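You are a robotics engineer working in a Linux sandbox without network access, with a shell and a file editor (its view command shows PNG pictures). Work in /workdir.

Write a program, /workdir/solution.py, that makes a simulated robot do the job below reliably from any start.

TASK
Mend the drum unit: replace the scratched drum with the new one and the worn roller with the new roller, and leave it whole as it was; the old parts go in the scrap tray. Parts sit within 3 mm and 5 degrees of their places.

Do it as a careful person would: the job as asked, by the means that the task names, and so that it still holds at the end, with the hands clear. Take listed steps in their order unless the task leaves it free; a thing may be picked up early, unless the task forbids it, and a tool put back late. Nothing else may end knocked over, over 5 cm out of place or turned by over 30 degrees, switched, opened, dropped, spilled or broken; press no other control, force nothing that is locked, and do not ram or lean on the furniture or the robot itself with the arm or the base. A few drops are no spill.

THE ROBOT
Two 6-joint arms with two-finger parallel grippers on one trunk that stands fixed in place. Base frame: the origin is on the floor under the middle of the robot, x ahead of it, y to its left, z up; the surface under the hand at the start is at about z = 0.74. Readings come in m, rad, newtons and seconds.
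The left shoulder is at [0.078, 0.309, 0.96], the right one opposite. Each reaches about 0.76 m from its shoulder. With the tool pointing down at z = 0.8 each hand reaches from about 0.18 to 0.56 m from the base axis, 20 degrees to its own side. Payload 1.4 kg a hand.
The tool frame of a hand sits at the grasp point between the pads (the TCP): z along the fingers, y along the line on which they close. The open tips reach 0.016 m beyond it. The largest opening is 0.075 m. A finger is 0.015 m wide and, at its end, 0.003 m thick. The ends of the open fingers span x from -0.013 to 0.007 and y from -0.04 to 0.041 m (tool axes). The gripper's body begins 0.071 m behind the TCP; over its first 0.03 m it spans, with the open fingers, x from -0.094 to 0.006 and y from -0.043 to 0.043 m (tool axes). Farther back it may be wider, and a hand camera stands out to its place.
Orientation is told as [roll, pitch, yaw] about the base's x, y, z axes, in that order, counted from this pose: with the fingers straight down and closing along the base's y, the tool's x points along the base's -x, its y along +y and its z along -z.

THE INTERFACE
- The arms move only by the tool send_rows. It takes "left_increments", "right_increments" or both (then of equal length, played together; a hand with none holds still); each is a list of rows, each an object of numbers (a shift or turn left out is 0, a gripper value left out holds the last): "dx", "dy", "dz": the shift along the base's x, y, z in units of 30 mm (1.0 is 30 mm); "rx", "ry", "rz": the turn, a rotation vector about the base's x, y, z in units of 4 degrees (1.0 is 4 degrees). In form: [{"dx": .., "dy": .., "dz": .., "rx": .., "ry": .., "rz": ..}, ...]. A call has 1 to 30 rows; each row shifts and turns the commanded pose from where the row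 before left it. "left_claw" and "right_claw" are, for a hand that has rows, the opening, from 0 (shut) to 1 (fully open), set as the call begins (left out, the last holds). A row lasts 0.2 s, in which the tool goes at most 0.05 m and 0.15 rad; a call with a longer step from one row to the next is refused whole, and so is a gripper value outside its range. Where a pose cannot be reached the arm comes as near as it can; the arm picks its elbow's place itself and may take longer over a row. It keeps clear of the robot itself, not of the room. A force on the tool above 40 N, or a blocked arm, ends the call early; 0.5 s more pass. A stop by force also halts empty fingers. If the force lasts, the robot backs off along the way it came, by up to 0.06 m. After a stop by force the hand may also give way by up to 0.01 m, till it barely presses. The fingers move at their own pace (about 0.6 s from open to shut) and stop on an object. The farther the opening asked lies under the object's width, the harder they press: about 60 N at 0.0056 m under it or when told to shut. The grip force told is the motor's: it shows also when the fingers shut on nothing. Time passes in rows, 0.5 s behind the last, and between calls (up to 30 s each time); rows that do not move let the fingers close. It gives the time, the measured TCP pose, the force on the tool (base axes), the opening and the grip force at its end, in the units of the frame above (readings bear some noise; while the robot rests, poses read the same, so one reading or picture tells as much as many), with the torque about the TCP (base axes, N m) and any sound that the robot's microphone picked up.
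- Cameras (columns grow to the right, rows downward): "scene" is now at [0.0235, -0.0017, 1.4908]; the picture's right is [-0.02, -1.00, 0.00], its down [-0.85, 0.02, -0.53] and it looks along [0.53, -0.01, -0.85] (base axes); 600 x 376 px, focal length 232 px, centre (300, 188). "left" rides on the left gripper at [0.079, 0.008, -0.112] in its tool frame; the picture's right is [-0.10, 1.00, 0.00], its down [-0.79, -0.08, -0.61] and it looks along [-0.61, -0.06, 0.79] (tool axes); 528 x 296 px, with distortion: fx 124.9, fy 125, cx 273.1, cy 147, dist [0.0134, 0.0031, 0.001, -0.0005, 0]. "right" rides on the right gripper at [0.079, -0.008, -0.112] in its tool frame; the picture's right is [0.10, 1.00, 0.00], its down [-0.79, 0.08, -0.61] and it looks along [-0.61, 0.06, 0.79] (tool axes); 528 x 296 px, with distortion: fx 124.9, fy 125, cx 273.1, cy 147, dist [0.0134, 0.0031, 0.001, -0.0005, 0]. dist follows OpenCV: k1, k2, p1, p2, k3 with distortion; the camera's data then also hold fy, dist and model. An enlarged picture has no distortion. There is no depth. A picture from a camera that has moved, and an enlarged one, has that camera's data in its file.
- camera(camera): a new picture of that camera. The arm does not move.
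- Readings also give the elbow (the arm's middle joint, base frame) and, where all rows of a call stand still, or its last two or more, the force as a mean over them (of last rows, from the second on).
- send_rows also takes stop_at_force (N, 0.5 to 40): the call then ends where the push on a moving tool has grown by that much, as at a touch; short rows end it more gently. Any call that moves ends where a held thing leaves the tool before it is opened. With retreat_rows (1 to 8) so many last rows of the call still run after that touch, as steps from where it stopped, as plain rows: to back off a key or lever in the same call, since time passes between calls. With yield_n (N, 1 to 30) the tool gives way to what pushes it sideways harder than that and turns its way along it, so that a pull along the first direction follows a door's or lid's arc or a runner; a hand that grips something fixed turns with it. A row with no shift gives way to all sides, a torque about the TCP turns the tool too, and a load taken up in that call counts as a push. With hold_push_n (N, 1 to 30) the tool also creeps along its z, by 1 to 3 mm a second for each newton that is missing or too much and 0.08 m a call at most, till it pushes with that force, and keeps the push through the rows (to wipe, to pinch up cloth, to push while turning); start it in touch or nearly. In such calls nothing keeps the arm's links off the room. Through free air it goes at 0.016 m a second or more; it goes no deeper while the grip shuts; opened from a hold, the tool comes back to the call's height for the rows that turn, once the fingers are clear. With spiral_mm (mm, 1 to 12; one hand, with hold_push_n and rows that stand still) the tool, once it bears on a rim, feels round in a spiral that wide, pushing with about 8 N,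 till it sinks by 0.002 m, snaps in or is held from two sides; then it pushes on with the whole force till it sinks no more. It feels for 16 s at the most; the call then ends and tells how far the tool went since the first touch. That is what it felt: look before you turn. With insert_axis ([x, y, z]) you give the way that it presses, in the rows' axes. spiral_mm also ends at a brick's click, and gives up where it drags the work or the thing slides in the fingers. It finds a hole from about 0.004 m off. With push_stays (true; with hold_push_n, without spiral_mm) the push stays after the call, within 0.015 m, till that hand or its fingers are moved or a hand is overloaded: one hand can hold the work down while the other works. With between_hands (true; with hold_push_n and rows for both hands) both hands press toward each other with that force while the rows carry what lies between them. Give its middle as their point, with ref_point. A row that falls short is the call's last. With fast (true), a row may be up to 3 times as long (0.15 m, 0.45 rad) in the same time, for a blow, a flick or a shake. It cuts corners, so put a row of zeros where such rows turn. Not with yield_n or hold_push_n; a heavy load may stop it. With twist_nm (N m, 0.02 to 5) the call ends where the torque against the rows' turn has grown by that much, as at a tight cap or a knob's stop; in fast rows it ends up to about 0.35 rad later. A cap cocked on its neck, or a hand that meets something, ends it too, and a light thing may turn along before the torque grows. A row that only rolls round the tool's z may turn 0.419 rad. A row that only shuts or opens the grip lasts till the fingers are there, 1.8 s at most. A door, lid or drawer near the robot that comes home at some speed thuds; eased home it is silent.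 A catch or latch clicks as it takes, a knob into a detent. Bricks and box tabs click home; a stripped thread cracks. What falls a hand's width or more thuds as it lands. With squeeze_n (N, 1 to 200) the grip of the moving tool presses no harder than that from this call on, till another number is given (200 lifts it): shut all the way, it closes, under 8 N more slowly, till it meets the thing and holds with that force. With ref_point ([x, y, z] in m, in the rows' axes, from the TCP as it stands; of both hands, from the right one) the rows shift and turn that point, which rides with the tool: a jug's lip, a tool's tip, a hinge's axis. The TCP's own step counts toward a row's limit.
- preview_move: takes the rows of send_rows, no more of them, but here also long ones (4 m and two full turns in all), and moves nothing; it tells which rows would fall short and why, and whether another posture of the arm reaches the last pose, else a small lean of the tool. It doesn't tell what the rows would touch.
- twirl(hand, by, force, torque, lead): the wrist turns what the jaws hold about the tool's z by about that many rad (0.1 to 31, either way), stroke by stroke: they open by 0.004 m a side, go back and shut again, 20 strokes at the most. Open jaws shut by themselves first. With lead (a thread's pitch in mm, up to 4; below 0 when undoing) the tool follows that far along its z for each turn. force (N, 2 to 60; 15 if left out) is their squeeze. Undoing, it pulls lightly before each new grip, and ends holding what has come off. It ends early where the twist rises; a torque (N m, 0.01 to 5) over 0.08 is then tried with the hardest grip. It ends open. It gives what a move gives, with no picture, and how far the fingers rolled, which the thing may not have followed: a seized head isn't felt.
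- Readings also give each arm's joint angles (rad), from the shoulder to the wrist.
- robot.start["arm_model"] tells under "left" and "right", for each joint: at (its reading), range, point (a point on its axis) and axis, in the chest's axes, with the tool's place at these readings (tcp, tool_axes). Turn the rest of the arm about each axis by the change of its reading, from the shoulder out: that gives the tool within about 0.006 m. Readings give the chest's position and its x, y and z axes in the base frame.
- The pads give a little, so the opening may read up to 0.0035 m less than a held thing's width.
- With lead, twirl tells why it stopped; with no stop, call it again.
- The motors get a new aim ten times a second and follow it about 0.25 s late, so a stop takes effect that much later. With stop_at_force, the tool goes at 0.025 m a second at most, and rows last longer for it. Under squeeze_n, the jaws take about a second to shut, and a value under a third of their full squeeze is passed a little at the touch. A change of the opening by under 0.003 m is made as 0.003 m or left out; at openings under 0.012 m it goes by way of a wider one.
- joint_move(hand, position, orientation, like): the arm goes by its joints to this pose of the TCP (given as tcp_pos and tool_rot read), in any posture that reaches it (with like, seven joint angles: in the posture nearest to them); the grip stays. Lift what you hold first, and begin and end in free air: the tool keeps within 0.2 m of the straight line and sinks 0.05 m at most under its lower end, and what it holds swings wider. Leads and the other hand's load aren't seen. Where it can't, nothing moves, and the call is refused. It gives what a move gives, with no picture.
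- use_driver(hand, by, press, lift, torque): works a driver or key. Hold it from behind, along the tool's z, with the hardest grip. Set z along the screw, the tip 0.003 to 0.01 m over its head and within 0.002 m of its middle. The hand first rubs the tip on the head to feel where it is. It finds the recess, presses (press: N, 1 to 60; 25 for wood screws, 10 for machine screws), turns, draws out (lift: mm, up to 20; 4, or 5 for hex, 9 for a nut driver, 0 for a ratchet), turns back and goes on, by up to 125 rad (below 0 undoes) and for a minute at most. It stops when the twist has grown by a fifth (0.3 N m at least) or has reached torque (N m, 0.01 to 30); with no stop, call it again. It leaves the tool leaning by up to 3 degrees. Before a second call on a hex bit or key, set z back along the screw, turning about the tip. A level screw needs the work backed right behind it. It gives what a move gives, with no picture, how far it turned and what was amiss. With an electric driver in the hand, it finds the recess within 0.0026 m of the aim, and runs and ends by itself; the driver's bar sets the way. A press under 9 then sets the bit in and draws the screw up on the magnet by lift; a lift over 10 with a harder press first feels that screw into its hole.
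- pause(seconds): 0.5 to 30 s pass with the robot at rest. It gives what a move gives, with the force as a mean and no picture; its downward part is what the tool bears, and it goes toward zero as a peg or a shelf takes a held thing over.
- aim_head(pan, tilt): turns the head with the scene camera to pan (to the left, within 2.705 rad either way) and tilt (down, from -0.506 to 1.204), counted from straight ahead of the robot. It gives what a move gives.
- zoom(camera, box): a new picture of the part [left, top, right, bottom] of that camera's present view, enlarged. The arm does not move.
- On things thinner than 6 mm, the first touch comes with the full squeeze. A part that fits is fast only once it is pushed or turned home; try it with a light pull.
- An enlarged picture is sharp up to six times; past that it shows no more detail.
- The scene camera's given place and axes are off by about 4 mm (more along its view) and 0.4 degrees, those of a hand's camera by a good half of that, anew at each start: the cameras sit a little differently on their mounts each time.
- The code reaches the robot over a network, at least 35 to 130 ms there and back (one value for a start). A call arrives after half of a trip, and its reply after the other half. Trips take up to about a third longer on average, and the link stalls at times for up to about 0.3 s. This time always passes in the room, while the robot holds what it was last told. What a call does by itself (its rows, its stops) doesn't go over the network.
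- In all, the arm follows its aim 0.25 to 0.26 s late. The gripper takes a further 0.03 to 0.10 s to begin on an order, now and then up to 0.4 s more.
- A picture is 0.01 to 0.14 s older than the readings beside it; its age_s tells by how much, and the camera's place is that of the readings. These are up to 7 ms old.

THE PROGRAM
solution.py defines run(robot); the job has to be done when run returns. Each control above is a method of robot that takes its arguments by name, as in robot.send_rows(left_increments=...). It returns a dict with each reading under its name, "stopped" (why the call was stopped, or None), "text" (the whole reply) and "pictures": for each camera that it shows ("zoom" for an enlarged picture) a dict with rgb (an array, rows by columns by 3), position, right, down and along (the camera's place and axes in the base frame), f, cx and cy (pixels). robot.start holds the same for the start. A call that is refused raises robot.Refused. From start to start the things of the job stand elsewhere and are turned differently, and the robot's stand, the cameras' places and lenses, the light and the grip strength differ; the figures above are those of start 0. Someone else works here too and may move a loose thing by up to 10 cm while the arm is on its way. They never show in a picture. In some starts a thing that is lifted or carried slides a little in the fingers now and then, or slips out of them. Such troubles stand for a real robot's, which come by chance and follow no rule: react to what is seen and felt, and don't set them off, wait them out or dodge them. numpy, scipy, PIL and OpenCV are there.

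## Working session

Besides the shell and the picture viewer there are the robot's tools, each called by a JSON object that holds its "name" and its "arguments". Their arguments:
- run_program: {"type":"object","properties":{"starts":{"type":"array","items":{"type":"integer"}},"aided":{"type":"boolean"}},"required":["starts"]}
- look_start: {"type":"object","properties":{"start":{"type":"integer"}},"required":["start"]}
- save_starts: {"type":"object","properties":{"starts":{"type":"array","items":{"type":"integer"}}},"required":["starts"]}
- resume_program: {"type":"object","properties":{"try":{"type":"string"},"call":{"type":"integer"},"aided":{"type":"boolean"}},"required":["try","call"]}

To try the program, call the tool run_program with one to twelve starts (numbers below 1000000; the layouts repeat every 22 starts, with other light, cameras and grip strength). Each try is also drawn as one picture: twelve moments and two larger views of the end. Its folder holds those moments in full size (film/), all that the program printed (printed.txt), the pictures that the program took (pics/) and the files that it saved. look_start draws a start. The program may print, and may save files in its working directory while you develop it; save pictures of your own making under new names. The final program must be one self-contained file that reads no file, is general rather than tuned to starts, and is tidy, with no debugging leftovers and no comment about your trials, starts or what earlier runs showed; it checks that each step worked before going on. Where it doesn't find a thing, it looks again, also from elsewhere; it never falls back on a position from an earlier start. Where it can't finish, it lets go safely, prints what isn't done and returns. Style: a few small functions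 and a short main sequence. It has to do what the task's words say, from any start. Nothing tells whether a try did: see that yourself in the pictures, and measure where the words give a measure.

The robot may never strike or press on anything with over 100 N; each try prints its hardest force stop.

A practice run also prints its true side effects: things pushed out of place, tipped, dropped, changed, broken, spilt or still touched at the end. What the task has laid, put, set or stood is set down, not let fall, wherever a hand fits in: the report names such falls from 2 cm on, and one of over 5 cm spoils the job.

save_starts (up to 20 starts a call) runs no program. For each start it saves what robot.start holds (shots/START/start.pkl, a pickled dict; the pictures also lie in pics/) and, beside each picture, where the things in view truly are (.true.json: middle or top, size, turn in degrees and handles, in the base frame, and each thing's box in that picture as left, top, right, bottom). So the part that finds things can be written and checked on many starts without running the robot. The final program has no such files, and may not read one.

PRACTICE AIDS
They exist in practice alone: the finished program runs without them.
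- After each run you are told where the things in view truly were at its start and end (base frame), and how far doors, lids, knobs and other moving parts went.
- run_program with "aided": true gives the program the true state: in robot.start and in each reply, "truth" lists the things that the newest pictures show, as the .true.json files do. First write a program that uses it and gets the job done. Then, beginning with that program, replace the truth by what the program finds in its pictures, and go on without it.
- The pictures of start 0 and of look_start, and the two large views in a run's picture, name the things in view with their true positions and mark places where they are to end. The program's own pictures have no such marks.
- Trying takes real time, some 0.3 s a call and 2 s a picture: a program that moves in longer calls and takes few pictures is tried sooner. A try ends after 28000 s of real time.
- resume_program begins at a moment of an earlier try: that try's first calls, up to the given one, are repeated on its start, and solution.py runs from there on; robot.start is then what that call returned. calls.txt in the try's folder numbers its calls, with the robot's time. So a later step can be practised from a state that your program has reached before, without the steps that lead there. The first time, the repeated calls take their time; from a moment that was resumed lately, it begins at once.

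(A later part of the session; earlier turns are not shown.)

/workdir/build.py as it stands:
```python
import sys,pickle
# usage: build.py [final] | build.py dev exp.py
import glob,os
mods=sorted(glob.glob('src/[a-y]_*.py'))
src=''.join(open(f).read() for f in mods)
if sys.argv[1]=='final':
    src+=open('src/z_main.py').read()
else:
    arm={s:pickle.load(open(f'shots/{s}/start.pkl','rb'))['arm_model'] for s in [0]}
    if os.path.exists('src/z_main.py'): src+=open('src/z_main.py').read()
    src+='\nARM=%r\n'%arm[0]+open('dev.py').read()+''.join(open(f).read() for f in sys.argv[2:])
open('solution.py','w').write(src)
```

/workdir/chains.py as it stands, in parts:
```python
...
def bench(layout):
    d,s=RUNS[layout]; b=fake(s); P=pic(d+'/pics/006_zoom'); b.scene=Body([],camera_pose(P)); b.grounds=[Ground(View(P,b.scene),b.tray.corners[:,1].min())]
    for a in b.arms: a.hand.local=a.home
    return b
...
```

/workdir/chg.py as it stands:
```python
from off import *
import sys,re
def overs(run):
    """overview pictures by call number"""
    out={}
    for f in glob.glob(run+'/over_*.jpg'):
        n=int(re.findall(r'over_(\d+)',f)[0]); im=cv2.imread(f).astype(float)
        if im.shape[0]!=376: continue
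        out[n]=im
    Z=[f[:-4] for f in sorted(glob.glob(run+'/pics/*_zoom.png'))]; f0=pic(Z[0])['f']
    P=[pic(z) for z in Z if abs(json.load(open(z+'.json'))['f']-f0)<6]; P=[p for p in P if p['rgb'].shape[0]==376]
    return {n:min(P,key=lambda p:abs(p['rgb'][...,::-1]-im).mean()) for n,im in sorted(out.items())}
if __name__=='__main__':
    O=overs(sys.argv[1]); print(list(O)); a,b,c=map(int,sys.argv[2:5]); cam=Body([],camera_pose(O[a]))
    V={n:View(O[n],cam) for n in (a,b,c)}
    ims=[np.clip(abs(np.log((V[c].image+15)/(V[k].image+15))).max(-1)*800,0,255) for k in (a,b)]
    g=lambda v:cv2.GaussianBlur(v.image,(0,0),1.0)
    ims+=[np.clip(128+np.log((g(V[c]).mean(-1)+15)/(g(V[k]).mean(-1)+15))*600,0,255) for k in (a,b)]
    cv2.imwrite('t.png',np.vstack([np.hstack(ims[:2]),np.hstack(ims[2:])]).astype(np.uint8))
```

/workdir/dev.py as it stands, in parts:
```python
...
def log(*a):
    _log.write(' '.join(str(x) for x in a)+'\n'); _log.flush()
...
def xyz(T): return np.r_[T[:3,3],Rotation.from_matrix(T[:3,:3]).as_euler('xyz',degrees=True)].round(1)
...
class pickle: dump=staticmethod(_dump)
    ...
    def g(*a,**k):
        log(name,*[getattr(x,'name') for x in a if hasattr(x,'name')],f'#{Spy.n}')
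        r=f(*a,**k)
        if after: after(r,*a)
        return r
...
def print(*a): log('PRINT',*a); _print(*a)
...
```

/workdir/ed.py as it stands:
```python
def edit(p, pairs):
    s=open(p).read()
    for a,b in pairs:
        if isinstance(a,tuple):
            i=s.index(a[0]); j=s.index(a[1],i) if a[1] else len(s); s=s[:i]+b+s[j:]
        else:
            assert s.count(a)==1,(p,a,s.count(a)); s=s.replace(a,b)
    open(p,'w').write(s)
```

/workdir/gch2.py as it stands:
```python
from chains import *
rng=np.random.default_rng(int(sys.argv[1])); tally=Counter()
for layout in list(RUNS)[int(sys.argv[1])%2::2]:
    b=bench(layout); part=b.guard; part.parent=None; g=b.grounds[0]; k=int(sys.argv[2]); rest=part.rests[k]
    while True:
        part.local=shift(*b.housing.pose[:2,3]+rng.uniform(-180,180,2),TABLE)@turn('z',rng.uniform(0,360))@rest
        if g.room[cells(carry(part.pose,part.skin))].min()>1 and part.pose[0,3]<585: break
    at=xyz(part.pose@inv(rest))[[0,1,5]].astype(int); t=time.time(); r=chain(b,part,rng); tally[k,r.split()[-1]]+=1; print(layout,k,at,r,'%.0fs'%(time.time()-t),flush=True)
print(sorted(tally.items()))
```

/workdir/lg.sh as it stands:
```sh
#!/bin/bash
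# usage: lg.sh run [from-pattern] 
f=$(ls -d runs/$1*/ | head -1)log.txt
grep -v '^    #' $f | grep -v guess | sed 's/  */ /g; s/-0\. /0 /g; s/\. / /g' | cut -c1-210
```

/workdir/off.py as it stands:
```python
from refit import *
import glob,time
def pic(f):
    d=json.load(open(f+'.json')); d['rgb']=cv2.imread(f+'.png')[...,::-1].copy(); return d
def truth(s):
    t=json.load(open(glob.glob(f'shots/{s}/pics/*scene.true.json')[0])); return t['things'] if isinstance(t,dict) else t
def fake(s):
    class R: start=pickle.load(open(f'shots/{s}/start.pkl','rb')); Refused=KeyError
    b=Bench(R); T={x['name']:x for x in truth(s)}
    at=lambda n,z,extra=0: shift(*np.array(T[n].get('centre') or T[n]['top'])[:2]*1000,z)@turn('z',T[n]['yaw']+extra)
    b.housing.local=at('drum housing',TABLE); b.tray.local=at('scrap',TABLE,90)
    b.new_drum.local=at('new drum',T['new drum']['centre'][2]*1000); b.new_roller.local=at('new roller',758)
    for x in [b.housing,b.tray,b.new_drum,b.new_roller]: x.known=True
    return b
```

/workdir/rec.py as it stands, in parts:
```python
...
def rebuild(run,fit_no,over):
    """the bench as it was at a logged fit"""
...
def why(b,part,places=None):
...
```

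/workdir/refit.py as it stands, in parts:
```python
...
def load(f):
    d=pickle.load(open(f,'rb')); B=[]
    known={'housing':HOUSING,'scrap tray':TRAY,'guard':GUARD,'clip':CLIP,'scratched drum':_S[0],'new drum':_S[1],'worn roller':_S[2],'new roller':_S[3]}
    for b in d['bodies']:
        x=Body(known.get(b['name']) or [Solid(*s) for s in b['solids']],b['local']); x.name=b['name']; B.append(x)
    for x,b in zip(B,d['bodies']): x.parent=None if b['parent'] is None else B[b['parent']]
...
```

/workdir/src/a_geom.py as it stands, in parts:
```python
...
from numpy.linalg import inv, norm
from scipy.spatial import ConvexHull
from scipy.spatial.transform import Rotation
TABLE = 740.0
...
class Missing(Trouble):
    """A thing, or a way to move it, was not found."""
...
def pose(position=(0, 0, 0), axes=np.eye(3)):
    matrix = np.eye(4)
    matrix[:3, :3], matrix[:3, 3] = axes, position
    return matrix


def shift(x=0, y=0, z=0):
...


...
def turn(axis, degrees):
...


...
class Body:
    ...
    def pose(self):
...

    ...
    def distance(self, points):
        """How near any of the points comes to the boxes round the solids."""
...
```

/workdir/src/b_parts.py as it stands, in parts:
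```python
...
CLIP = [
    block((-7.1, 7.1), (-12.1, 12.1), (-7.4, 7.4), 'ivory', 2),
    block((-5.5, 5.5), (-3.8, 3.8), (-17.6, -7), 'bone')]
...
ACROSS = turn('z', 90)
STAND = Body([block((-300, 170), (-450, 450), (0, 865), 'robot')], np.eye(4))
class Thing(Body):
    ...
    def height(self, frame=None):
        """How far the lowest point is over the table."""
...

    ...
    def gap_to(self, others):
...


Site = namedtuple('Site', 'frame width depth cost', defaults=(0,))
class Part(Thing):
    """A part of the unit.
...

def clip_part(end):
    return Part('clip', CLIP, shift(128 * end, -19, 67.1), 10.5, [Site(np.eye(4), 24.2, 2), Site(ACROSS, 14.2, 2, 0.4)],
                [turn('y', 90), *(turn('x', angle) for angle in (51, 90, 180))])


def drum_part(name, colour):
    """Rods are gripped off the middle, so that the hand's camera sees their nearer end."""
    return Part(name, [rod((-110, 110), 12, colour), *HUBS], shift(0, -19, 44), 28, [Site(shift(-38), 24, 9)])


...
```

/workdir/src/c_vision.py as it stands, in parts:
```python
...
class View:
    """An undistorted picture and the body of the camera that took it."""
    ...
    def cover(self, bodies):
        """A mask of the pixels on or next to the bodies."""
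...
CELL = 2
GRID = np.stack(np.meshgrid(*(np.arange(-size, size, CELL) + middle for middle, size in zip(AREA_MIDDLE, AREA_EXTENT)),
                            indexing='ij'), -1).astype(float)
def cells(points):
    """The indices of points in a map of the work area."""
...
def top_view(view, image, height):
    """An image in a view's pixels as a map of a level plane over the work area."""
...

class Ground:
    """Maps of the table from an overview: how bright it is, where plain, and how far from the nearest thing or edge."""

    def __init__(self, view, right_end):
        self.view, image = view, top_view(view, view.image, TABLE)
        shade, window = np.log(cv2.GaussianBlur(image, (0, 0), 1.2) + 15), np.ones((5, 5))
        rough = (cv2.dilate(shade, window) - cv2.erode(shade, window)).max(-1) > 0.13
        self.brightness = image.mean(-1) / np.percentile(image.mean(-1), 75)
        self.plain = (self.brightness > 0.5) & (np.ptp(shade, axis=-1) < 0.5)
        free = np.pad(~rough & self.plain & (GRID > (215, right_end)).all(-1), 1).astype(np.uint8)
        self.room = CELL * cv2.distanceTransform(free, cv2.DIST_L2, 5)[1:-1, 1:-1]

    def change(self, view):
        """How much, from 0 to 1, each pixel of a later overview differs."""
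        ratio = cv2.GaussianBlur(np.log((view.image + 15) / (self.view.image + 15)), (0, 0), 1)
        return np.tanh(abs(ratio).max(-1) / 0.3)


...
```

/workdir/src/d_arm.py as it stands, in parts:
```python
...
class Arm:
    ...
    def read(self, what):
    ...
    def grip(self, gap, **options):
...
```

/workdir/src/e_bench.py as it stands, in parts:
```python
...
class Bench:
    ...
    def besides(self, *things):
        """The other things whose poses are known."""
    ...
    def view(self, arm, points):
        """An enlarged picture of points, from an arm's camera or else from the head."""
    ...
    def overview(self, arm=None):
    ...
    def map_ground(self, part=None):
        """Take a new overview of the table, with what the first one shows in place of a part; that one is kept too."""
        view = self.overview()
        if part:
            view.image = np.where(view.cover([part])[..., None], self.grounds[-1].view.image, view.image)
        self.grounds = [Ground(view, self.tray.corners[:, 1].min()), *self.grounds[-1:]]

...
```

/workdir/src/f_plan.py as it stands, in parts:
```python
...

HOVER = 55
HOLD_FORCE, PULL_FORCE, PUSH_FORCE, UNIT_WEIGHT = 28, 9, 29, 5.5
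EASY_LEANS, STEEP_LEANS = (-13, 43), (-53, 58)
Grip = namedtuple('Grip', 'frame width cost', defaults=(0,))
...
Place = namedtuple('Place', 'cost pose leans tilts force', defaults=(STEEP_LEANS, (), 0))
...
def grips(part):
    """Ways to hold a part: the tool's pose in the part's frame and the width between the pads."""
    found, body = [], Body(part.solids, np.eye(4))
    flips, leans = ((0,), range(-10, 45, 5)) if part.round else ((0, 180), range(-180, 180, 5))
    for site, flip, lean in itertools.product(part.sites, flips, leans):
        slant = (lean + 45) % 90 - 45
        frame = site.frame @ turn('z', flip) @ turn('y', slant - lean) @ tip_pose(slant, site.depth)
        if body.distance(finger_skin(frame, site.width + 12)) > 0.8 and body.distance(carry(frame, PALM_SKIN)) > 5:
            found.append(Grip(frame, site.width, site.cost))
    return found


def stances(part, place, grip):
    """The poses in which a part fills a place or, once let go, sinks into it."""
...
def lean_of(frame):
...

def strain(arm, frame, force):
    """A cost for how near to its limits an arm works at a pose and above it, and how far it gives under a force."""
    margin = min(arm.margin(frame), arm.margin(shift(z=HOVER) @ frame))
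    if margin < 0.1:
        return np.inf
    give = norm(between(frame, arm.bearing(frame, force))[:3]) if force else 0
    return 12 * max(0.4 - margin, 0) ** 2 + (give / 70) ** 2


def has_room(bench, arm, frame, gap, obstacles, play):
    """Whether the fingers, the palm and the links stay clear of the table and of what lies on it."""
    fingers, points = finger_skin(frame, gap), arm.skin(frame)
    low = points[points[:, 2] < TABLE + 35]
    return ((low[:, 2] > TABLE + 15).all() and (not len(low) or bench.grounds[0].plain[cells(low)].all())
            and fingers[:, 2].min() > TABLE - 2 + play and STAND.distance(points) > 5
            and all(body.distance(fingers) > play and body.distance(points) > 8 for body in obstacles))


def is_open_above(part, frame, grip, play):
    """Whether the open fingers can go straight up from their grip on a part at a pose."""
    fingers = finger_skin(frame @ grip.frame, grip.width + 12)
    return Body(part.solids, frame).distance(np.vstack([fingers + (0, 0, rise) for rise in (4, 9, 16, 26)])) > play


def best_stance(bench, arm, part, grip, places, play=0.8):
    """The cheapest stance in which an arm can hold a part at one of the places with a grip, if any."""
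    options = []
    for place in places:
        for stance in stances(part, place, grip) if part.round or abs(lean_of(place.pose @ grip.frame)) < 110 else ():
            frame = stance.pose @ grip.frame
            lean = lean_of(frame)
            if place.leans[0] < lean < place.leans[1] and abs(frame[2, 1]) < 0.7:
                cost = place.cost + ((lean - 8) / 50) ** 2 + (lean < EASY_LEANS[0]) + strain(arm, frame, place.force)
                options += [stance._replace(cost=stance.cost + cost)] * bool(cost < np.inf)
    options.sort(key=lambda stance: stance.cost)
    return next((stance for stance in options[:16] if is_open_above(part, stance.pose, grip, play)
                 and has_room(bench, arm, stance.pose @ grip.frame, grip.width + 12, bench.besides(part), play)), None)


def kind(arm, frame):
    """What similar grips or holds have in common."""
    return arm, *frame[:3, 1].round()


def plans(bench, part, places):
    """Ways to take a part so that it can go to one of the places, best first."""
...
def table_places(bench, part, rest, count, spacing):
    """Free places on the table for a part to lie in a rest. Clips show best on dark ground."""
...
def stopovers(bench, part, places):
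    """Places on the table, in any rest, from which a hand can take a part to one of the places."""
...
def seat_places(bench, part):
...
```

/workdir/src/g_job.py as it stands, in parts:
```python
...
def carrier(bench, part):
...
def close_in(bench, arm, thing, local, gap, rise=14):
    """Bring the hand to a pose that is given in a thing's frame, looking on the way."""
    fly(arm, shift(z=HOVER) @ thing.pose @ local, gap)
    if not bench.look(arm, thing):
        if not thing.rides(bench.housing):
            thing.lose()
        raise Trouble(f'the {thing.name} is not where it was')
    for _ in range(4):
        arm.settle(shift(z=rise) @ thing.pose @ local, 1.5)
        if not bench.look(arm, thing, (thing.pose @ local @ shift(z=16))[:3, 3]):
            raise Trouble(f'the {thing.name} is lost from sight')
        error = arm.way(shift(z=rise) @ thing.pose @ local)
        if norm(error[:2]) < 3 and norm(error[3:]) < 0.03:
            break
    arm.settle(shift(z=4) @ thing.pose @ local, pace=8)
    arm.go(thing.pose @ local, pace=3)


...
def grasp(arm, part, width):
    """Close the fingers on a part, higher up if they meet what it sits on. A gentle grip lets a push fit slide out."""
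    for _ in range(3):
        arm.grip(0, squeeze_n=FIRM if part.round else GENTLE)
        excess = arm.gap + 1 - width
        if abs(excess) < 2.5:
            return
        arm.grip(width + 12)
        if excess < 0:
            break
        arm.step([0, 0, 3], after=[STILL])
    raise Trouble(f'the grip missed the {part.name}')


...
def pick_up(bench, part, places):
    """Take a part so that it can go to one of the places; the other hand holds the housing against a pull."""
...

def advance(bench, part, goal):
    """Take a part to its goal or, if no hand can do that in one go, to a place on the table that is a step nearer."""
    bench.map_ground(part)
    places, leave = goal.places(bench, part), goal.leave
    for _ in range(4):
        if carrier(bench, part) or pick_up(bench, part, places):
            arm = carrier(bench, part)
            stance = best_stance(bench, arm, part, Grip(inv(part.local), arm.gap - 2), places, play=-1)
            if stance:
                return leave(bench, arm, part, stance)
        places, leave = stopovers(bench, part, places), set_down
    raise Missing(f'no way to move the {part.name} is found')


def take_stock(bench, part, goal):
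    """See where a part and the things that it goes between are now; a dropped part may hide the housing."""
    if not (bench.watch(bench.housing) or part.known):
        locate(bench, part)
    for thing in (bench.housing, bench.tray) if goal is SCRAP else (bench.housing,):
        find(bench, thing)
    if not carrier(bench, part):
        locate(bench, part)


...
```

```bash
cd /workdir && cat > t55.py <<'EOF'
from rec import *
b=rebuild('runs/043_start55',7202,910); g=b.guard; print(xyz(g.pose),xyz(b.housing.pose),g.height())
k=int(np.argmax([r[2,:3]@g.pose[2,:3] for r in g.rests])); print('rest',k,xyz(g.pose@inv(g.rests[k])))
print(why(b,g))
takes=[(a.name[0],gr.width,int(lean_of(g.pose@gr.frame))) for a in b.arms for gr in grips(g) if best_stance(b,a,g,gr,[Place(0,g.pose)])]
print(takes)
places=seat_places(b,g)
for d in range(6):
    t=time.time(); print(d,len(places),Counter(int(np.argmax([r[2,:3]@p.pose[2,:3] for r in g.rests])) for p in places),len(plans(b,g,places)),flush=True)
    places=stopovers(b,g,places); print('  %.0fs'%(time.time()-t))
EOF
timeout 580 python3 t55.py; ls runs/043_start55/ | grep over_ | tail -3
```

```text
[ 555.7  105.1  748.6  161.6   -0.  -143.4] [ 391.2  130.4  740.    -0.     0.  -140.7] -6.480945557996165e-09
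rest 2 [ 568.6   87.8  740.    -0.    -0.  -143.4]
{('left', 'reach'): 123, ('left', 19): 16, ('left', 19, 'p:new drum'): 2, ('left', 19, 'not plain', 'p:new drum', 'p:new roller'): 1, ('right', 'reach'): 142}
[('l', 19, 31), ('l', 19, 36), ('l', 19, 41), ('l', 19, 46), ('l', 19, 51), ('l', 19, 56), ('l', 19, 11), ('l', 19, 16), ('l', 19, 21), ('l', 19, 11), ('l', 19, 16), ('l', 19, 21), ('l', 19, 26), ('l', 19, 31), ('l', 19, 36), ('l', 19, 41)]
0 1 Counter({0: 1}) 0
  2s
1 0 Counter() 0
  2s
2 0 Counter() 0
  1s
3 0 Counter() 0
  1s
4 0 Counter() 0
  2s
5 0 Counter() 0
  2s
over_884.jpg
over_905.jpg
over_910.jpg
```

```bash
cd /workdir && cat > t55.py <<'EOF'
from rec import *
b=rebuild('runs/043_start55',7202,910); g=b.guard
places=seat_places(b,g); print(why(b,g,places))
print([(t.name,xyz(t.pose),t.known,t.parent is not None) for t in (b.housing,b.tray,*b.parts)])
print([len(table_places(b,g,r,250,65)) for r in g.rests])
cv2.imwrite('t.png',np.hstack([cv2.resize(b.grounds[0].view.image[...,::-1],None,fx=1.33,fy=1.33)[:330*3//2].astype(np.uint8)[:495],cv2.resize(np.clip(b.grounds[0].room*5,0,255)[::-1,::-1,None].repeat(3,2),(750,495)).astype(np.uint8)]))
EOF
timeout 580 python3 t55.py
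```

```text
{('left', 14.2): 16, ('left', 'reach'): 30, ('left', 60): 22, ('right', 'reach'): 62, ('right', 14.2): 5, ('right', 19, 'above'): 1}
[('housing', array([ 391.2,  130.4,  740. ,   -0. ,    0. , -140.7]), True, False), ('scrap tray', array([ 560.8, -112.8,  740. ,   -0. ,   -0. ,    0.3]), True, False), ('guard', array([ 555.7,  105.1,  748.6,  161.6,   -0. , -143.4]), True, False), ('clip', array([ 478.2,  226.1,  807.1,   -0. ,    0. , -140.7]), True, True), ('clip', array([ 280.1,   64. ,  807.1,   -0. ,    0. , -140.7]), True, True), ('scratched drum', array([ 556.6, -131.2,  755.8,    0. ,   -0.1,    0.7]), True, False), ('worn roller', array([559.7, -82.7, 750.3,   0. ,   0. ,   0.2]), True, False), ('new drum', array([ 379.1,  145.1,  784. ,   -0. ,    0. , -140.7]), True, True), ('new roller', array([ 379.1,  145.1,  766. ,   -0. ,    0. , -140.7]), True, True)]
[0, 14, 0, 0, 14]
```

View /workdir/t.png

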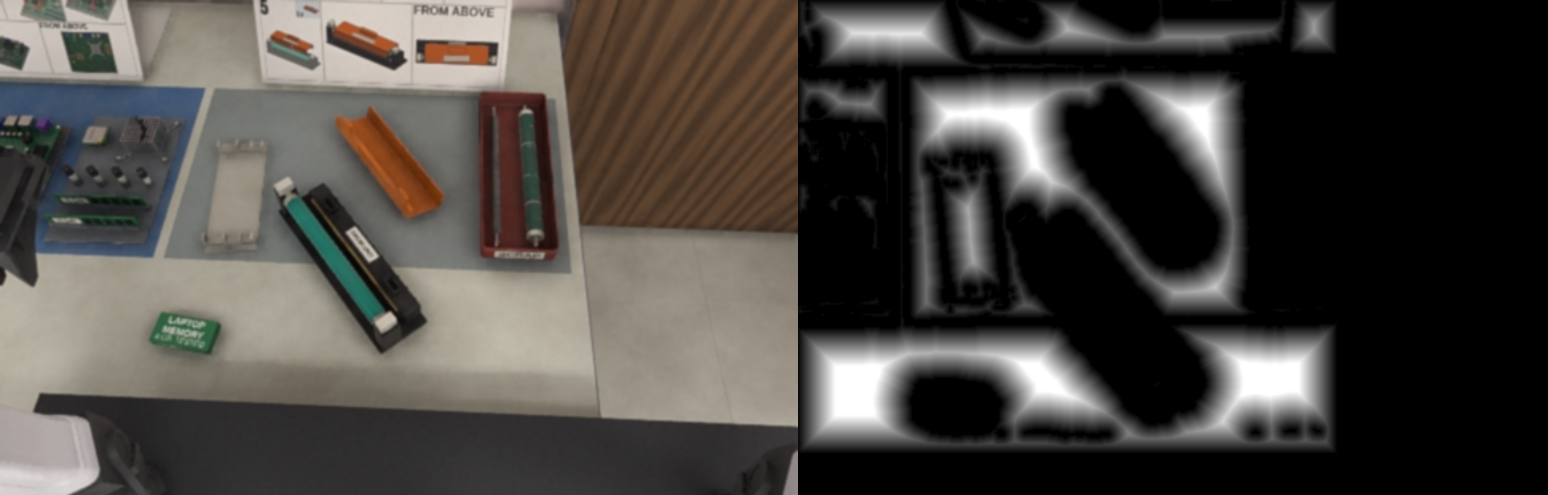

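```bash
cd /workdir && cat >> rec.py <<'EOF'
def repaint(b,over,part):
    b.overview=lambda arm=None:View(b.overviews[over],b.scene); b.map_ground(part)
EOF
cat > t55.py <<'EOF'
from rec import *
b=rebuild('runs/043_start55',7202,910); g=b.guard; repaint(b,910,g)
print([len(table_places(b,g,r,250,65)) for r in g.rests])
cv2.imwrite('t.png',np.hstack([cv2.resize(b.grounds[0].view.image[...,::-1],None,fx=1.33,fy=1.33)[:330*3//2].astype(np.uint8)[:495],cv2.resize(np.clip(b.grounds[0].room*5,0,255)[::-1,::-1,None].repeat(3,2),(750,495)).astype(np.uint8)]))
places=seat_places(b,g)
for d in range(6):
    t=time.time(); print(d,len(places),Counter(int(np.argmax([r[2,:3]@p.pose[2,:3] for r in g.rests])) for p in places),len(plans(b,g,places)),flush=True)
    places=stopovers(b,g,places); print('  %.0fs'%(time.time()-t))
EOF
timeout 580 python3 t55.py
```

```text
[7, 26, 4, 10, 26]
0 1 Counter({0: 1}) 0
  2s
1 2 Counter({0: 2}) 0
  2s
2 8 Counter({4: 5, 0: 3}) 0
  2s
3 8 Counter({4: 5, 0: 3}) 0
  3s
4 8 Counter({4: 5, 0: 3}) 0
  3s
5 8 Counter({4: 5, 0: 3}) 0
  2s
```

View /workdir/t.png

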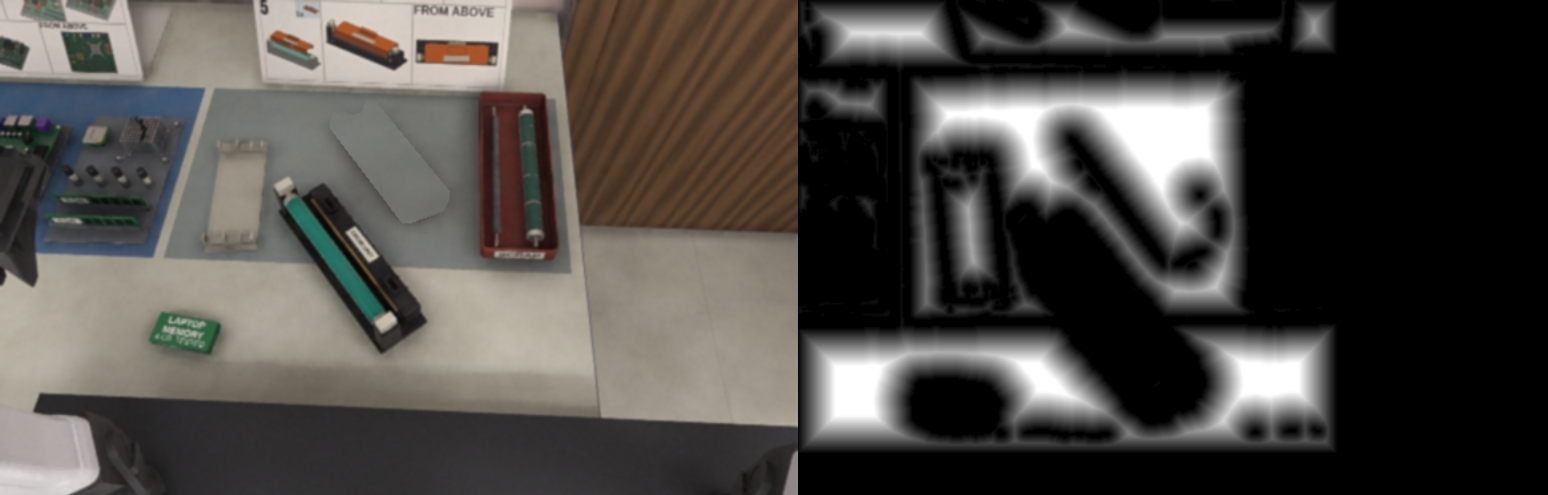

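```bash
cd /workdir && cat > e.py <<'EOF'
from ed import edit
edit('src/c_vision.py',[
(('''class Ground:''','''    def change('''),
'''def room_in(free):
    """How far each cell of a map is from the nearest one that is not free."""
    return CELL * cv2.distanceTransform(np.pad(free, 1).astype(np.uint8), cv2.DIST_L2, 5)[1:-1, 1:-1]


class Ground:
    """Maps of the table from an overview.

    They tell how bright it is, where it is plain, and how far it is to the nearest thing or edge (room)
    or to the nearest thing alone (space): a mere change of tone between two wide areas is a mat's edge.
    """

    def __init__(self, view, right_end):
        self.view, image = view, top_view(view, view.image, TABLE)
        shade, window = np.log(cv2.GaussianBlur(image, (0, 0), 1.2) + 15), np.ones((5, 5))
        rough = (cv2.dilate(shade, window) - cv2.erode(shade, window)).max(-1) > 0.13
        self.brightness = image.mean(-1) / np.percentile(image.mean(-1), 75)
        self.plain = (self.brightness > 0.5) & (np.ptp(shade, axis=-1) < 0.5)
        free = ~rough & self.plain & (GRID > (215, right_end)).all(-1)
        areas, _ = ndimage.label(free)
        wide = np.isin(areas, areas[room_in(free) > 36])
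        marked = abs(shade - np.log(cv2.medianBlur(image.astype(np.uint8), 15) + 15.0)).max(-1) > 0.1
        self.room = room_in(free)
        self.space = room_in(free | ndimage.binary_closing(wide, np.ones((11, 11))) & self.plain & ~marked)

'''),
])
edit('src/a_geom.py',[("from scipy.spatial import ConvexHull","from scipy import ndimage\nfrom scipy.spatial import ConvexHull")])
edit('src/e_bench.py',[
('''            view.image = np.where(view.cover([part])[..., None], self.grounds[-1].view.image, view.image)
''','''            patch = np.clip(3 * ndimage.gaussian_filter(view.cover([part]).astype(np.float32), 8), 0, 1)
            patch *= ~view.cover(self.besides(part)) | view.cover([part])
            view.image += patch[..., None] * (self.grounds[-1].view.image - view.image)
''')])
EOF
python3 e.py; cat > t55.py <<'EOF'
from rec import *
b=rebuild('runs/043_start55',7202,910); g=b.guard; repaint(b,910,g)
G=b.grounds[0]
cv2.imwrite('t.png',np.hstack([cv2.resize(G.view.image[...,::-1],None,fx=1.33,fy=1.33)[:495].astype(np.uint8),cv2.resize(np.clip(np.dstack([G.room,G.space,G.space])*8,0,255)[::-1,::-1],(750,495)).astype(np.uint8)]))
EOF
timeout 580 python3 t55.py
```

```text
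(no output)
```

View /workdir/t.png

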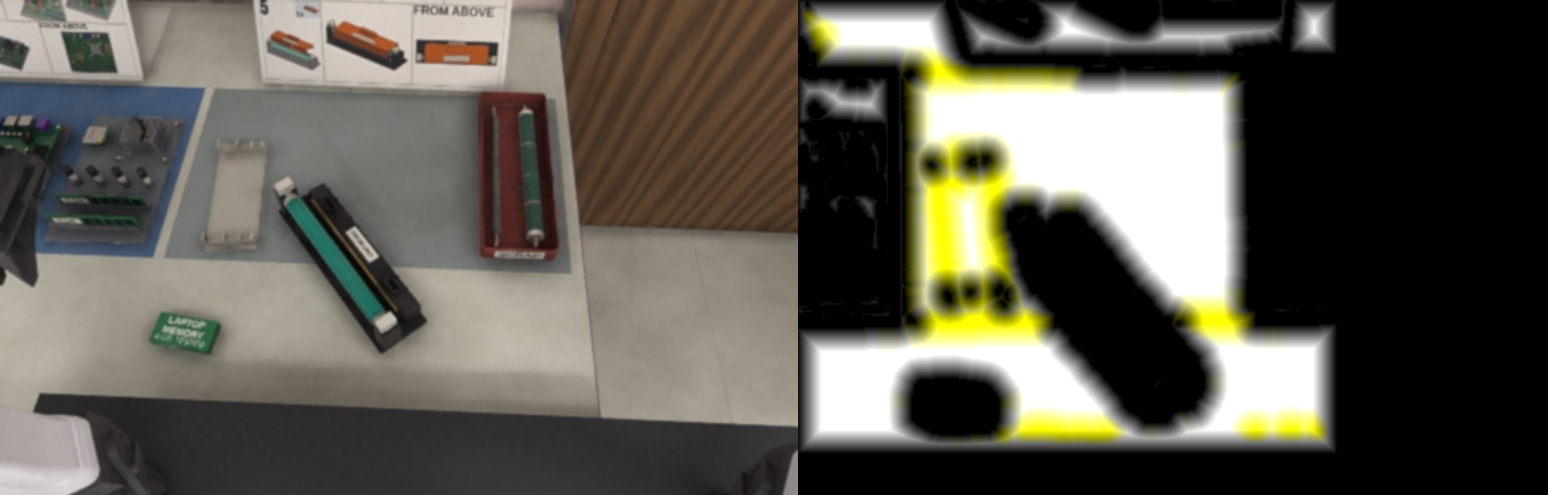

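```bash
cd /workdir && cat > e.py <<'EOF'
from ed import edit
edit('src/c_vision.py',[
(('''def room_in(free):''','''    def change('''),
'''class Ground:
    """Maps of the table from an overview: how bright it is, where plain, and how far from the nearest thing or edge."""

    def __init__(self, view, right_end):
        self.view, image = view, top_view(view, view.image, TABLE)
        shade, window = np.log(cv2.GaussianBlur(image, (0, 0), 1.2) + 15), np.ones((5, 5))
        rough = (cv2.dilate(shade, window) - cv2.erode(shade, window)).max(-1) > 0.13
        self.brightness = image.mean(-1) / np.percentile(image.mean(-1), 75)
        self.plain = (self.brightness > 0.5) & (np.ptp(shade, axis=-1) < 0.5)
        free = np.pad(~rough & self.plain & (GRID > (215, right_end)).all(-1), 1).astype(np.uint8)
        self.room = CELL * cv2.distanceTransform(free, cv2.DIST_L2, 5)[1:-1, 1:-1]

'''),
])
edit('src/a_geom.py',[("from scipy import ndimage\n","")])
edit('src/e_bench.py',[
(('''            patch = np.clip(3 *''','''            view.image +='''),
'''            own = view.cover([part])
            patch = np.minimum(3 * cv2.GaussianBlur(np.float32(own), (0, 0), 8), own | ~view.cover(self.besides(part)))
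''')])
EOF
python3 e.py; cat > t55.py <<'EOF'
from rec import *
b=rebuild('runs/043_start55',7202,910); g=b.guard; repaint(b,910,g)
print([len(table_places(b,g,r,250,65)) for r in g.rests])
places=seat_places(b,g)
for d in range(6):
    t=time.time(); print(d,len(places),Counter(int(np.argmax([r[2,:3]@p.pose[2,:3] for r in g.rests])) for p in places),len(plans(b,g,places)),flush=True)
    places=stopovers(b,g,places); print('  %.0fs'%(time.time()-t))
EOF
timeout 580 python3 t55.py
```

```text
[26, 47, 22, 28, 49]
0 1 Counter({0: 1}) 0
  2s
1 12 Counter({0: 12}) 0
  4s
2 43 Counter({0: 26, 1: 12, 4: 5}) 1
  7s
3 88 Counter({1: 45, 0: 26, 4: 10, 2: 7}) 16
  10s
4 122 Counter({1: 47, 0: 26, 2: 22, 3: 15, 4: 12}) 16
  15s
5 130 Counter({1: 47, 0: 26, 2: 22, 3: 19, 4: 16}) 16
  15s
```

```bash
cd /workdir && cat > t48.py <<'EOF'
from rec import *
b=rebuild('runs/043_start48',3243,171); c=next(c for c in b.clips if c.parent is None); c.local=shift(-1.5,0,0)@c.local; c.local=shift(z=-c.height())@c.local
print(xyz(c.pose),[(o.name,round(c.gap_to([o]),1)) for o in b.besides(c)])
c.sites=c.sites+[Site(shift(z=-13)@ACROSS,11,3,2),Site(shift(z=-13),7.6,3,2)]
for extra in (12,8,5):
    ok=[]
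    for arm in b.arms:
        for g in grips(c):
            F=c.pose@g.frame; l=lean_of(F)
            if STEEP_LEANS[0]<l<STEEP_LEANS[1] and abs(F[2,1])<0.7 and strain(arm,F,0)<np.inf and has_room(b,arm,F,g.width+extra,b.besides(c),0.8): ok.append((arm.name[0],g.width,int(l)))
    print(extra,ok)
cv2.imwrite('t.png',cv2.resize(b.grounds[0].view.rgb[...,::-1],None,fx=2,fy=2))
EOF
timeout 580 python3 t48.py
```

```text
[ 523.5  -85.7  747.4 -180.    -0.    18.1] [('housing', np.float64(9.7)), ('scrap tray', np.float64(7.5)), ('guard', np.float64(31.0)), ('clip', np.float64(241.7)), ('scratched drum', np.float64(23.0)), ('worn roller', np.float64(25.6)), ('new drum', np.float64(384.8)), ('new roller', np.float64(346.3))]
12 [('r', 11, 20), ('r', 11, 30), ('r', 7.6, 20), ('r', 7.6, 25), ('r', 7.6, 30)]
8 [('r', 11, 15), ('r', 11, 20), ('r', 11, 25), ('r', 11, 30), ('r', 11, 35), ('r', 7.6, 20), ('r', 7.6, 25), ('r', 7.6, 30), ('r', 7.6, 35), ('r', 7.6, 40)]
5 [('r', 11, 15), ('r', 11, 20), ('r', 11, 25), ('r', 11, 30), ('r', 11, 35), ('r', 11, 4), ('r', 7.6, 20), ('r', 7.6, 25), ('r', 7.6, 30), ('r', 7.6, 35), ('r', 7.6, 40)]
```

View /workdir/t.png

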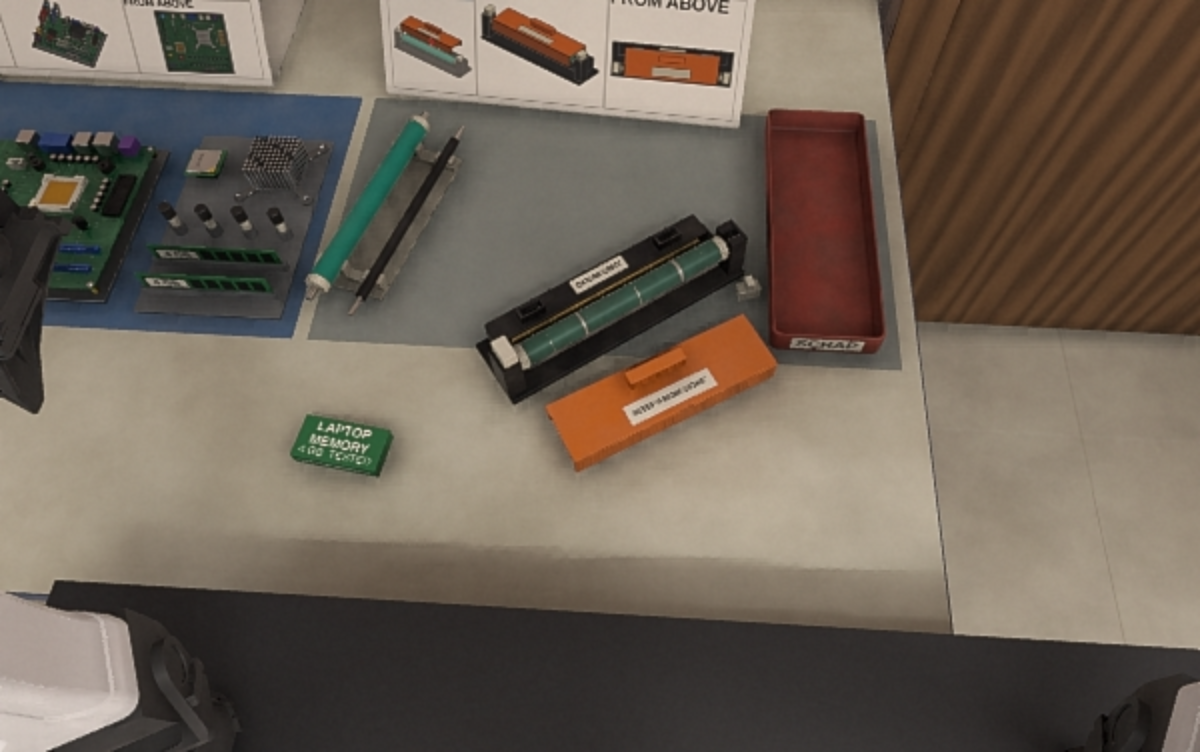

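```bash
cd /workdir && ./lg.sh 043_start55 | sed -n '343,349p;371,375p' | cut -c1-170; python3 - <<'EOF'
from off import *
import re
L=open('runs/043_start55/log.txt').read()
i=L.index('take left clip #645'); fs=re.findall(r' f(\d+) #',L[i:])[:2]
i=L.index('take left clip #690'); fs+=re.findall(r' f(\d+) #',L[i:])[:2]
ims=[]
for f in fs:
    V,S,O,D,R=load(f'runs/043_start55/f{int(f):03}.pkl'); ims.append((255*(V[0].rgb[...,::-1]/255.)**0.8).astype(np.uint8))
cv2.imwrite('t.png',np.vstack([np.hstack(ims[:2]),np.hstack(ims[2:])]))
EOF
```

```text
stopovers clip #645
take left clip #645
 f4366 #649 v1 c83 | c[0 -0.1 1.6 -1 -0.2 0.5] hand[-0.1 -0.1 -0.4 -0.1 0 0.1] | at [440.3 -14.2 747.1 -69.1] c-true[0.3 -2 0 -17.1]
 f4367 #652 v1 c84 | c[-0.1 -1.6 -0.9 0.3 -0.1 0.5] hand[0.4 -0.1 0.4 -0.1 0 0.1] | at [440 -12.4 747.1 -64.8] c-true[0 -0.2 0.1 -12.8]
 grip [-15 0 10.6 0 50 180 ] 24.2
set_down left clip #657
 f4368 #661 v1 c83 | c[-0.5 1.2 0 0 0.5 0.3] | at [310.7 206.8 806.5 -140.7] c-true[-3.6 -0.6 -4.5 0.3]
take left clip #690
 f5730 #693 v1 c94 | c[0.1 3.5 -2 -1.7 -0.2 0.1] hand[0.6 0 -1 0 0 0] | at [330.7 221.9 745.6 57.7] c-true[-3.1 0.5 -1.4 15.7]
 f5731 #695 v1 c87 | c[0.1 0.8 0.5 1.2 -0.3 0.6] hand[0.6 -0.1 -0.9 0.1 0 0] | at [330.5 222.9 745.5 98.3] c-true[-3.3 1.5 -1.6 -33.7]
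 grip [-12.7 0 9.1 0 -60 0 ] 24.2
set_down left clip #705
```

View /workdir/t.png

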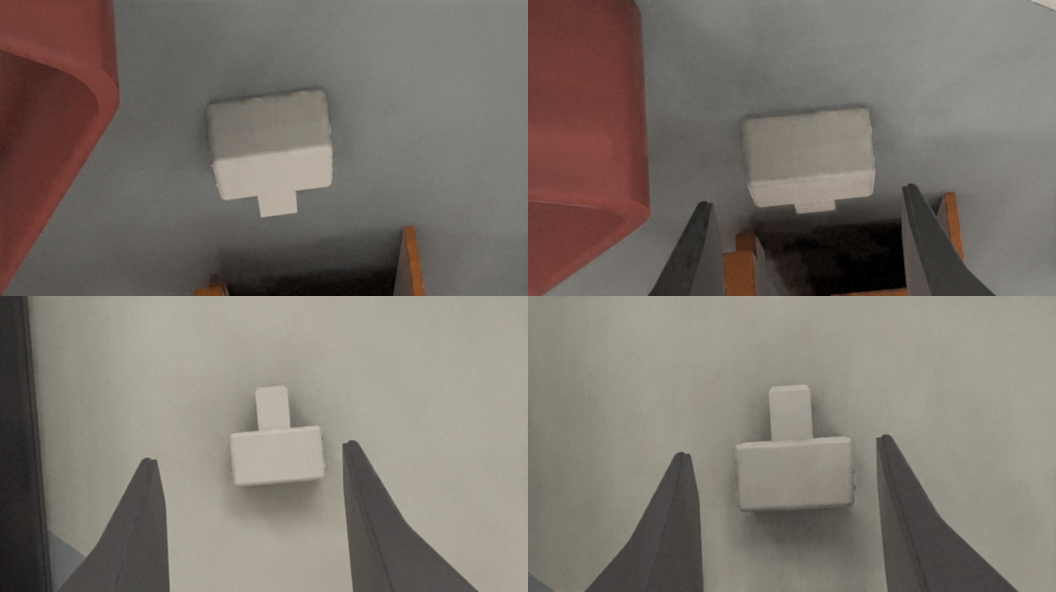

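```bash
cd /workdir && cat > e.py <<'EOF'
from ed import edit
edit('src/b_parts.py',[
(('''def clip_part(end):''','''def drum_part'''),
'''def clip_part(end):
    sites = [Site(np.eye(4), 24.2, 2), Site(ACROSS, 14.2, 2, 0.4), Site(shift(z=-13) @ ACROSS, 11, 3, 3)]
    turns = [turn('y', 90), *(turn('x', angle) for angle in (51, 90, 180))]
    return Part('clip', CLIP, shift(128 * end, -19, 67.1), 10.5, sites, turns)


''')])
edit('src/f_plan.py',[
('''def strain(arm, frame, force):''','''def strain(arm, frame, force, slack=0):'''),
('''    if margin < 0.1:
        return np.inf''','''    if margin < 0.1 - 0.06 * slack:
        return np.inf'''),
('''    return ((low[:, 2] > TABLE + 15).all() and (not len(low) or bench.grounds[0].plain[cells(low)].all())
            and fingers[:, 2].min() > TABLE - 2 + play and STAND.distance(points) > 5
            and all(body.distance(fingers) > play and body.distance(points) > 8 for body in obstacles))
''','''    return ((low[:, 2] > TABLE + 14 + play).all() and (not len(low) or bench.grounds[0].plain[cells(low)].all())
            and fingers[:, 2].min() > TABLE - 2 + play and STAND.distance(points) > 5
            and all(body.distance(fingers) > play and body.distance(points) > 7 + play for body in obstacles))
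'''),
(('''def best_stance(''','''def kind('''),
'''def best_stance(bench, arm, part, grip, places, slack=0):
    """The cheapest stance in which an arm can hold a part at one of the places with a grip, if any.

    Slack, up to 1, eases the limits: a grip never turns out quite as it was planned.
    """
    options, play = [], 0.8 - 1.8 * slack
    for place in places:
        for stance in stances(part, place, grip) if part.round or abs(lean_of(place.pose @ grip.frame)) < 110 else ():
            frame = stance.pose @ grip.frame
            lean = lean_of(frame)
            beyond = max(place.leans[0] - lean, lean - place.leans[1], 100 * abs(frame[2, 1]) - 70, 0)
            if beyond <= 7 * slack:
                cost = (place.cost + stance.cost + ((lean - 8) / 50) ** 2 + (lean < EASY_LEANS[0]) + beyond
                        + strain(arm, frame, place.force, slack))
                options += [stance._replace(cost=cost)] * bool(cost < np.inf)
    options.sort(key=lambda stance: stance.cost)
    return next((stance for stance in options[:16] if is_open_above(part, stance.pose, grip, play)
                 and has_room(bench, arm, stance.pose @ grip.frame, grip.width + 12, bench.besides(part), play)), None)


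'''),
])
edit('src/g_job.py',[
(('''def advance(''','''def take_stock('''),
'''def advance(bench, part, goal):
    """Take a part to its goal or, if no hand can do that in one go, to a place on the table that is a step nearer."""
    bench.map_ground(part)
    places = goal.places(bench, part)
    for stops in range(6):
        if stops:
            places = stopovers(bench, part, places)
        if carrier(bench, part) or pick_up(bench, part, places):
            arm = carrier(bench, part)
            stance = best_stance(bench, arm, part, Grip(inv(part.local), arm.gap - 2), places, slack=1)
            if stance:
                return (set_down if stops else goal.leave)(bench, arm, part, stance)
    raise Missing(f'no way to move the {part.name} is found')


'''),
])
EOF
python3 e.py; sed -i 's/play=-1/slack=1/; s/range(4):/range(6):/' chains.py; grep -n "play=" src/*.py; (timeout 560 python3 gch2.py 0 2 > ha.txt 2>&1 &) ; timeout 560 python3 chains.py c 4 1 > hb.txt 2>&1; cat ha.txt hb.txt
```

```text
src/f_plan.py:135:        if cost < np.inf and has_room(bench, arm, there, 0, bench.besides(), play=3.5):
10 2 [538 142 143]  l-16>54(1) l-10>30(0) l0>0 ok 10s
12 2 [534  79 139]  l8>8(2) l36>-35(1) l55>14(0) r14>14 ok 21s
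14 2 [ 312 -146   71]  r-16>55(1) r10>10(1) r40>-10(0) r10>10 ok 23s
8 2 [ 318 -107   81]  r-16>54(1) l40>0(0) r14>14 ok 19s
3 2 [ 306 -216   85]  r-16>54(1) l14>14(1) l40>0(0) r10>10 ok 29s
0 2 [306 -58  74]  r-8>21(2) l41>-29(1) l40>0(0) r10>10 ok 34s
2 2 [ 256 -136   91]  l-16>54(1) l0>40(0) l10>10 ok 12s
17 2 [517 -73  22]  r21>-49(1) r0>50(0) r29>29 ok 12s
19 2 [591 -25 -92]  r46>-25(1) l40>-10(0) l10>10 ok 10s
21 2 [332 -48  79]  l53>-23(3) l11>-20(4) l0>0(4) l-10>50(0) l29>29 ok 29s
[((2, 'ok'), 10)]
11 0 [559  10]  l29>29 ok 0s
11 1 [496  69]  l14>14(1) l45>-35(0) l5>5 ok 27s
11 2 [310 263]  l46>-5 ok 0s
11 3 [290 246]  l-10>29(2) l-11>40 ok 3s
11 4 [532 128]  l15>15(4) l45>-5(1) l45>-35(0) l5>5 ok 99s
13 0 [289  14]  r5>5 ok 1s
13 1 [304 -16]  l10>10(1) l-29>50(0) r5>5 ok 33s
13 2 [326 116]  r-16>35 ok 0s
13 3 [283 -19]  l29>-9(2) r46>-5 ok 6s
13 4 [279 105]  l-10>40(1) l-29>50(0) r5>5 ok 32s
15 0 [323  29]  r14>14 ok 0s
15 1 [323  16]  l40>-40(0) r14>14 ok 4s
15 2 [ 407 -122]  r46>-5(0) r14>14 ok 4s
15 3 [373 111]  l-5>34(2) r-36>14 ok 5s
15 4 [386  45]  l-5>45(1) r45>-35(0) r14>14 ok 30s
9 0 [ 318 -100]  r5>5 ok 0s
9 1 [284 -64]  r0>0(1) r45>-35(0) r10>10 ok 29s
9 2 [ 345 -154]  r0>50(0) r10>10 ok 4s
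9 3 [560  16]  l29>29(3) r29>-9(2) r46>-5 ok 30s
9 4 [513  79]  l40>-9(1) l-29>50(0) r10>10 ok 30s
[((0, 'ok'), 4), ((1, 'ok'), 4), ((2, 'ok'), 4), ((3, 'ok'), 4), ((4, 'ok'), 4)]
```

```bash
cd /workdir && cat > e.py <<'EOF'
from ed import edit
edit('src/f_plan.py',[
("def has_room(bench, arm, frame, gap, obstacles, play):\n    \"\"\"Whether the fingers, the palm and the links stay clear of the table and of what lies on it.\"\"\"",
 "def has_room(bench, arm, frame, gap, obstacles, play, clearance=8):\n    \"\"\"Whether the fingers (by a play) and the arm (by a clearance) keep off the table and what lies on it.\"\"\""),
("TABLE + 14 + play","TABLE + 7 + clearance"),("> 7 + play for","> clearance for"),
("    options, play = [], 0.8 - 1.8 * slack\n","    options, obstacles, play = [], bench.besides(part), 0.8 - 1.8 * slack\n"),
("grip.width + 12, bench.besides(part), play)), None)","grip.width + OPEN, obstacles, play, 7 + play)), None)"),
("site.width + 12","site.width + OPEN"),("grip.frame, grip.width + 12)","grip.frame, grip.width + OPEN)"),
("HOVER = 55\n","HOVER, OPEN = 55, 12\n"),
])
edit('src/g_job.py',[("arm.grip(width + 12)","arm.grip(width + OPEN)"),("grip.width + 12)","grip.width + OPEN)")])
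EOF
python3 e.py; python3 build.py final; awk 'length>120 {print FILENAME":"FNR": "length}' src/*.py; python3 - <<'EOF'
import ast,re,collections
s=open('/workdir/solution.py').read(); t=ast.parse(s)
names=collections.Counter(re.findall(r'[A-Za-z_]\w*',s))
defs=set()
for n in ast.walk(t):
    if isinstance(n,(ast.FunctionDef,ast.ClassDef)): defs.add(n.name)
    if isinstance(n,ast.Name) and isinstance(n.ctx,ast.Store): defs.add(n.id)
    if isinstance(n,ast.Attribute) and isinstance(n.ctx,ast.Store): defs.add(n.attr)
    if isinstance(n,ast.arg): defs.add(n.arg)
    if isinstance(n,ast.alias): defs.add(n.asname or n.name)
print([d for d in defs if names[d]<2]); print(len(s.split('\n')))
EOF
```

```text
src/c_vision.py:36: 122
src/e_bench.py:112: 122
src/e_bench.py:162: 124
src/e_bench.py:175: 124
src/f_plan.py:96: 121
src/f_plan.py:145: 124
src/f_plan.py:201: 122
['run']
1610
```

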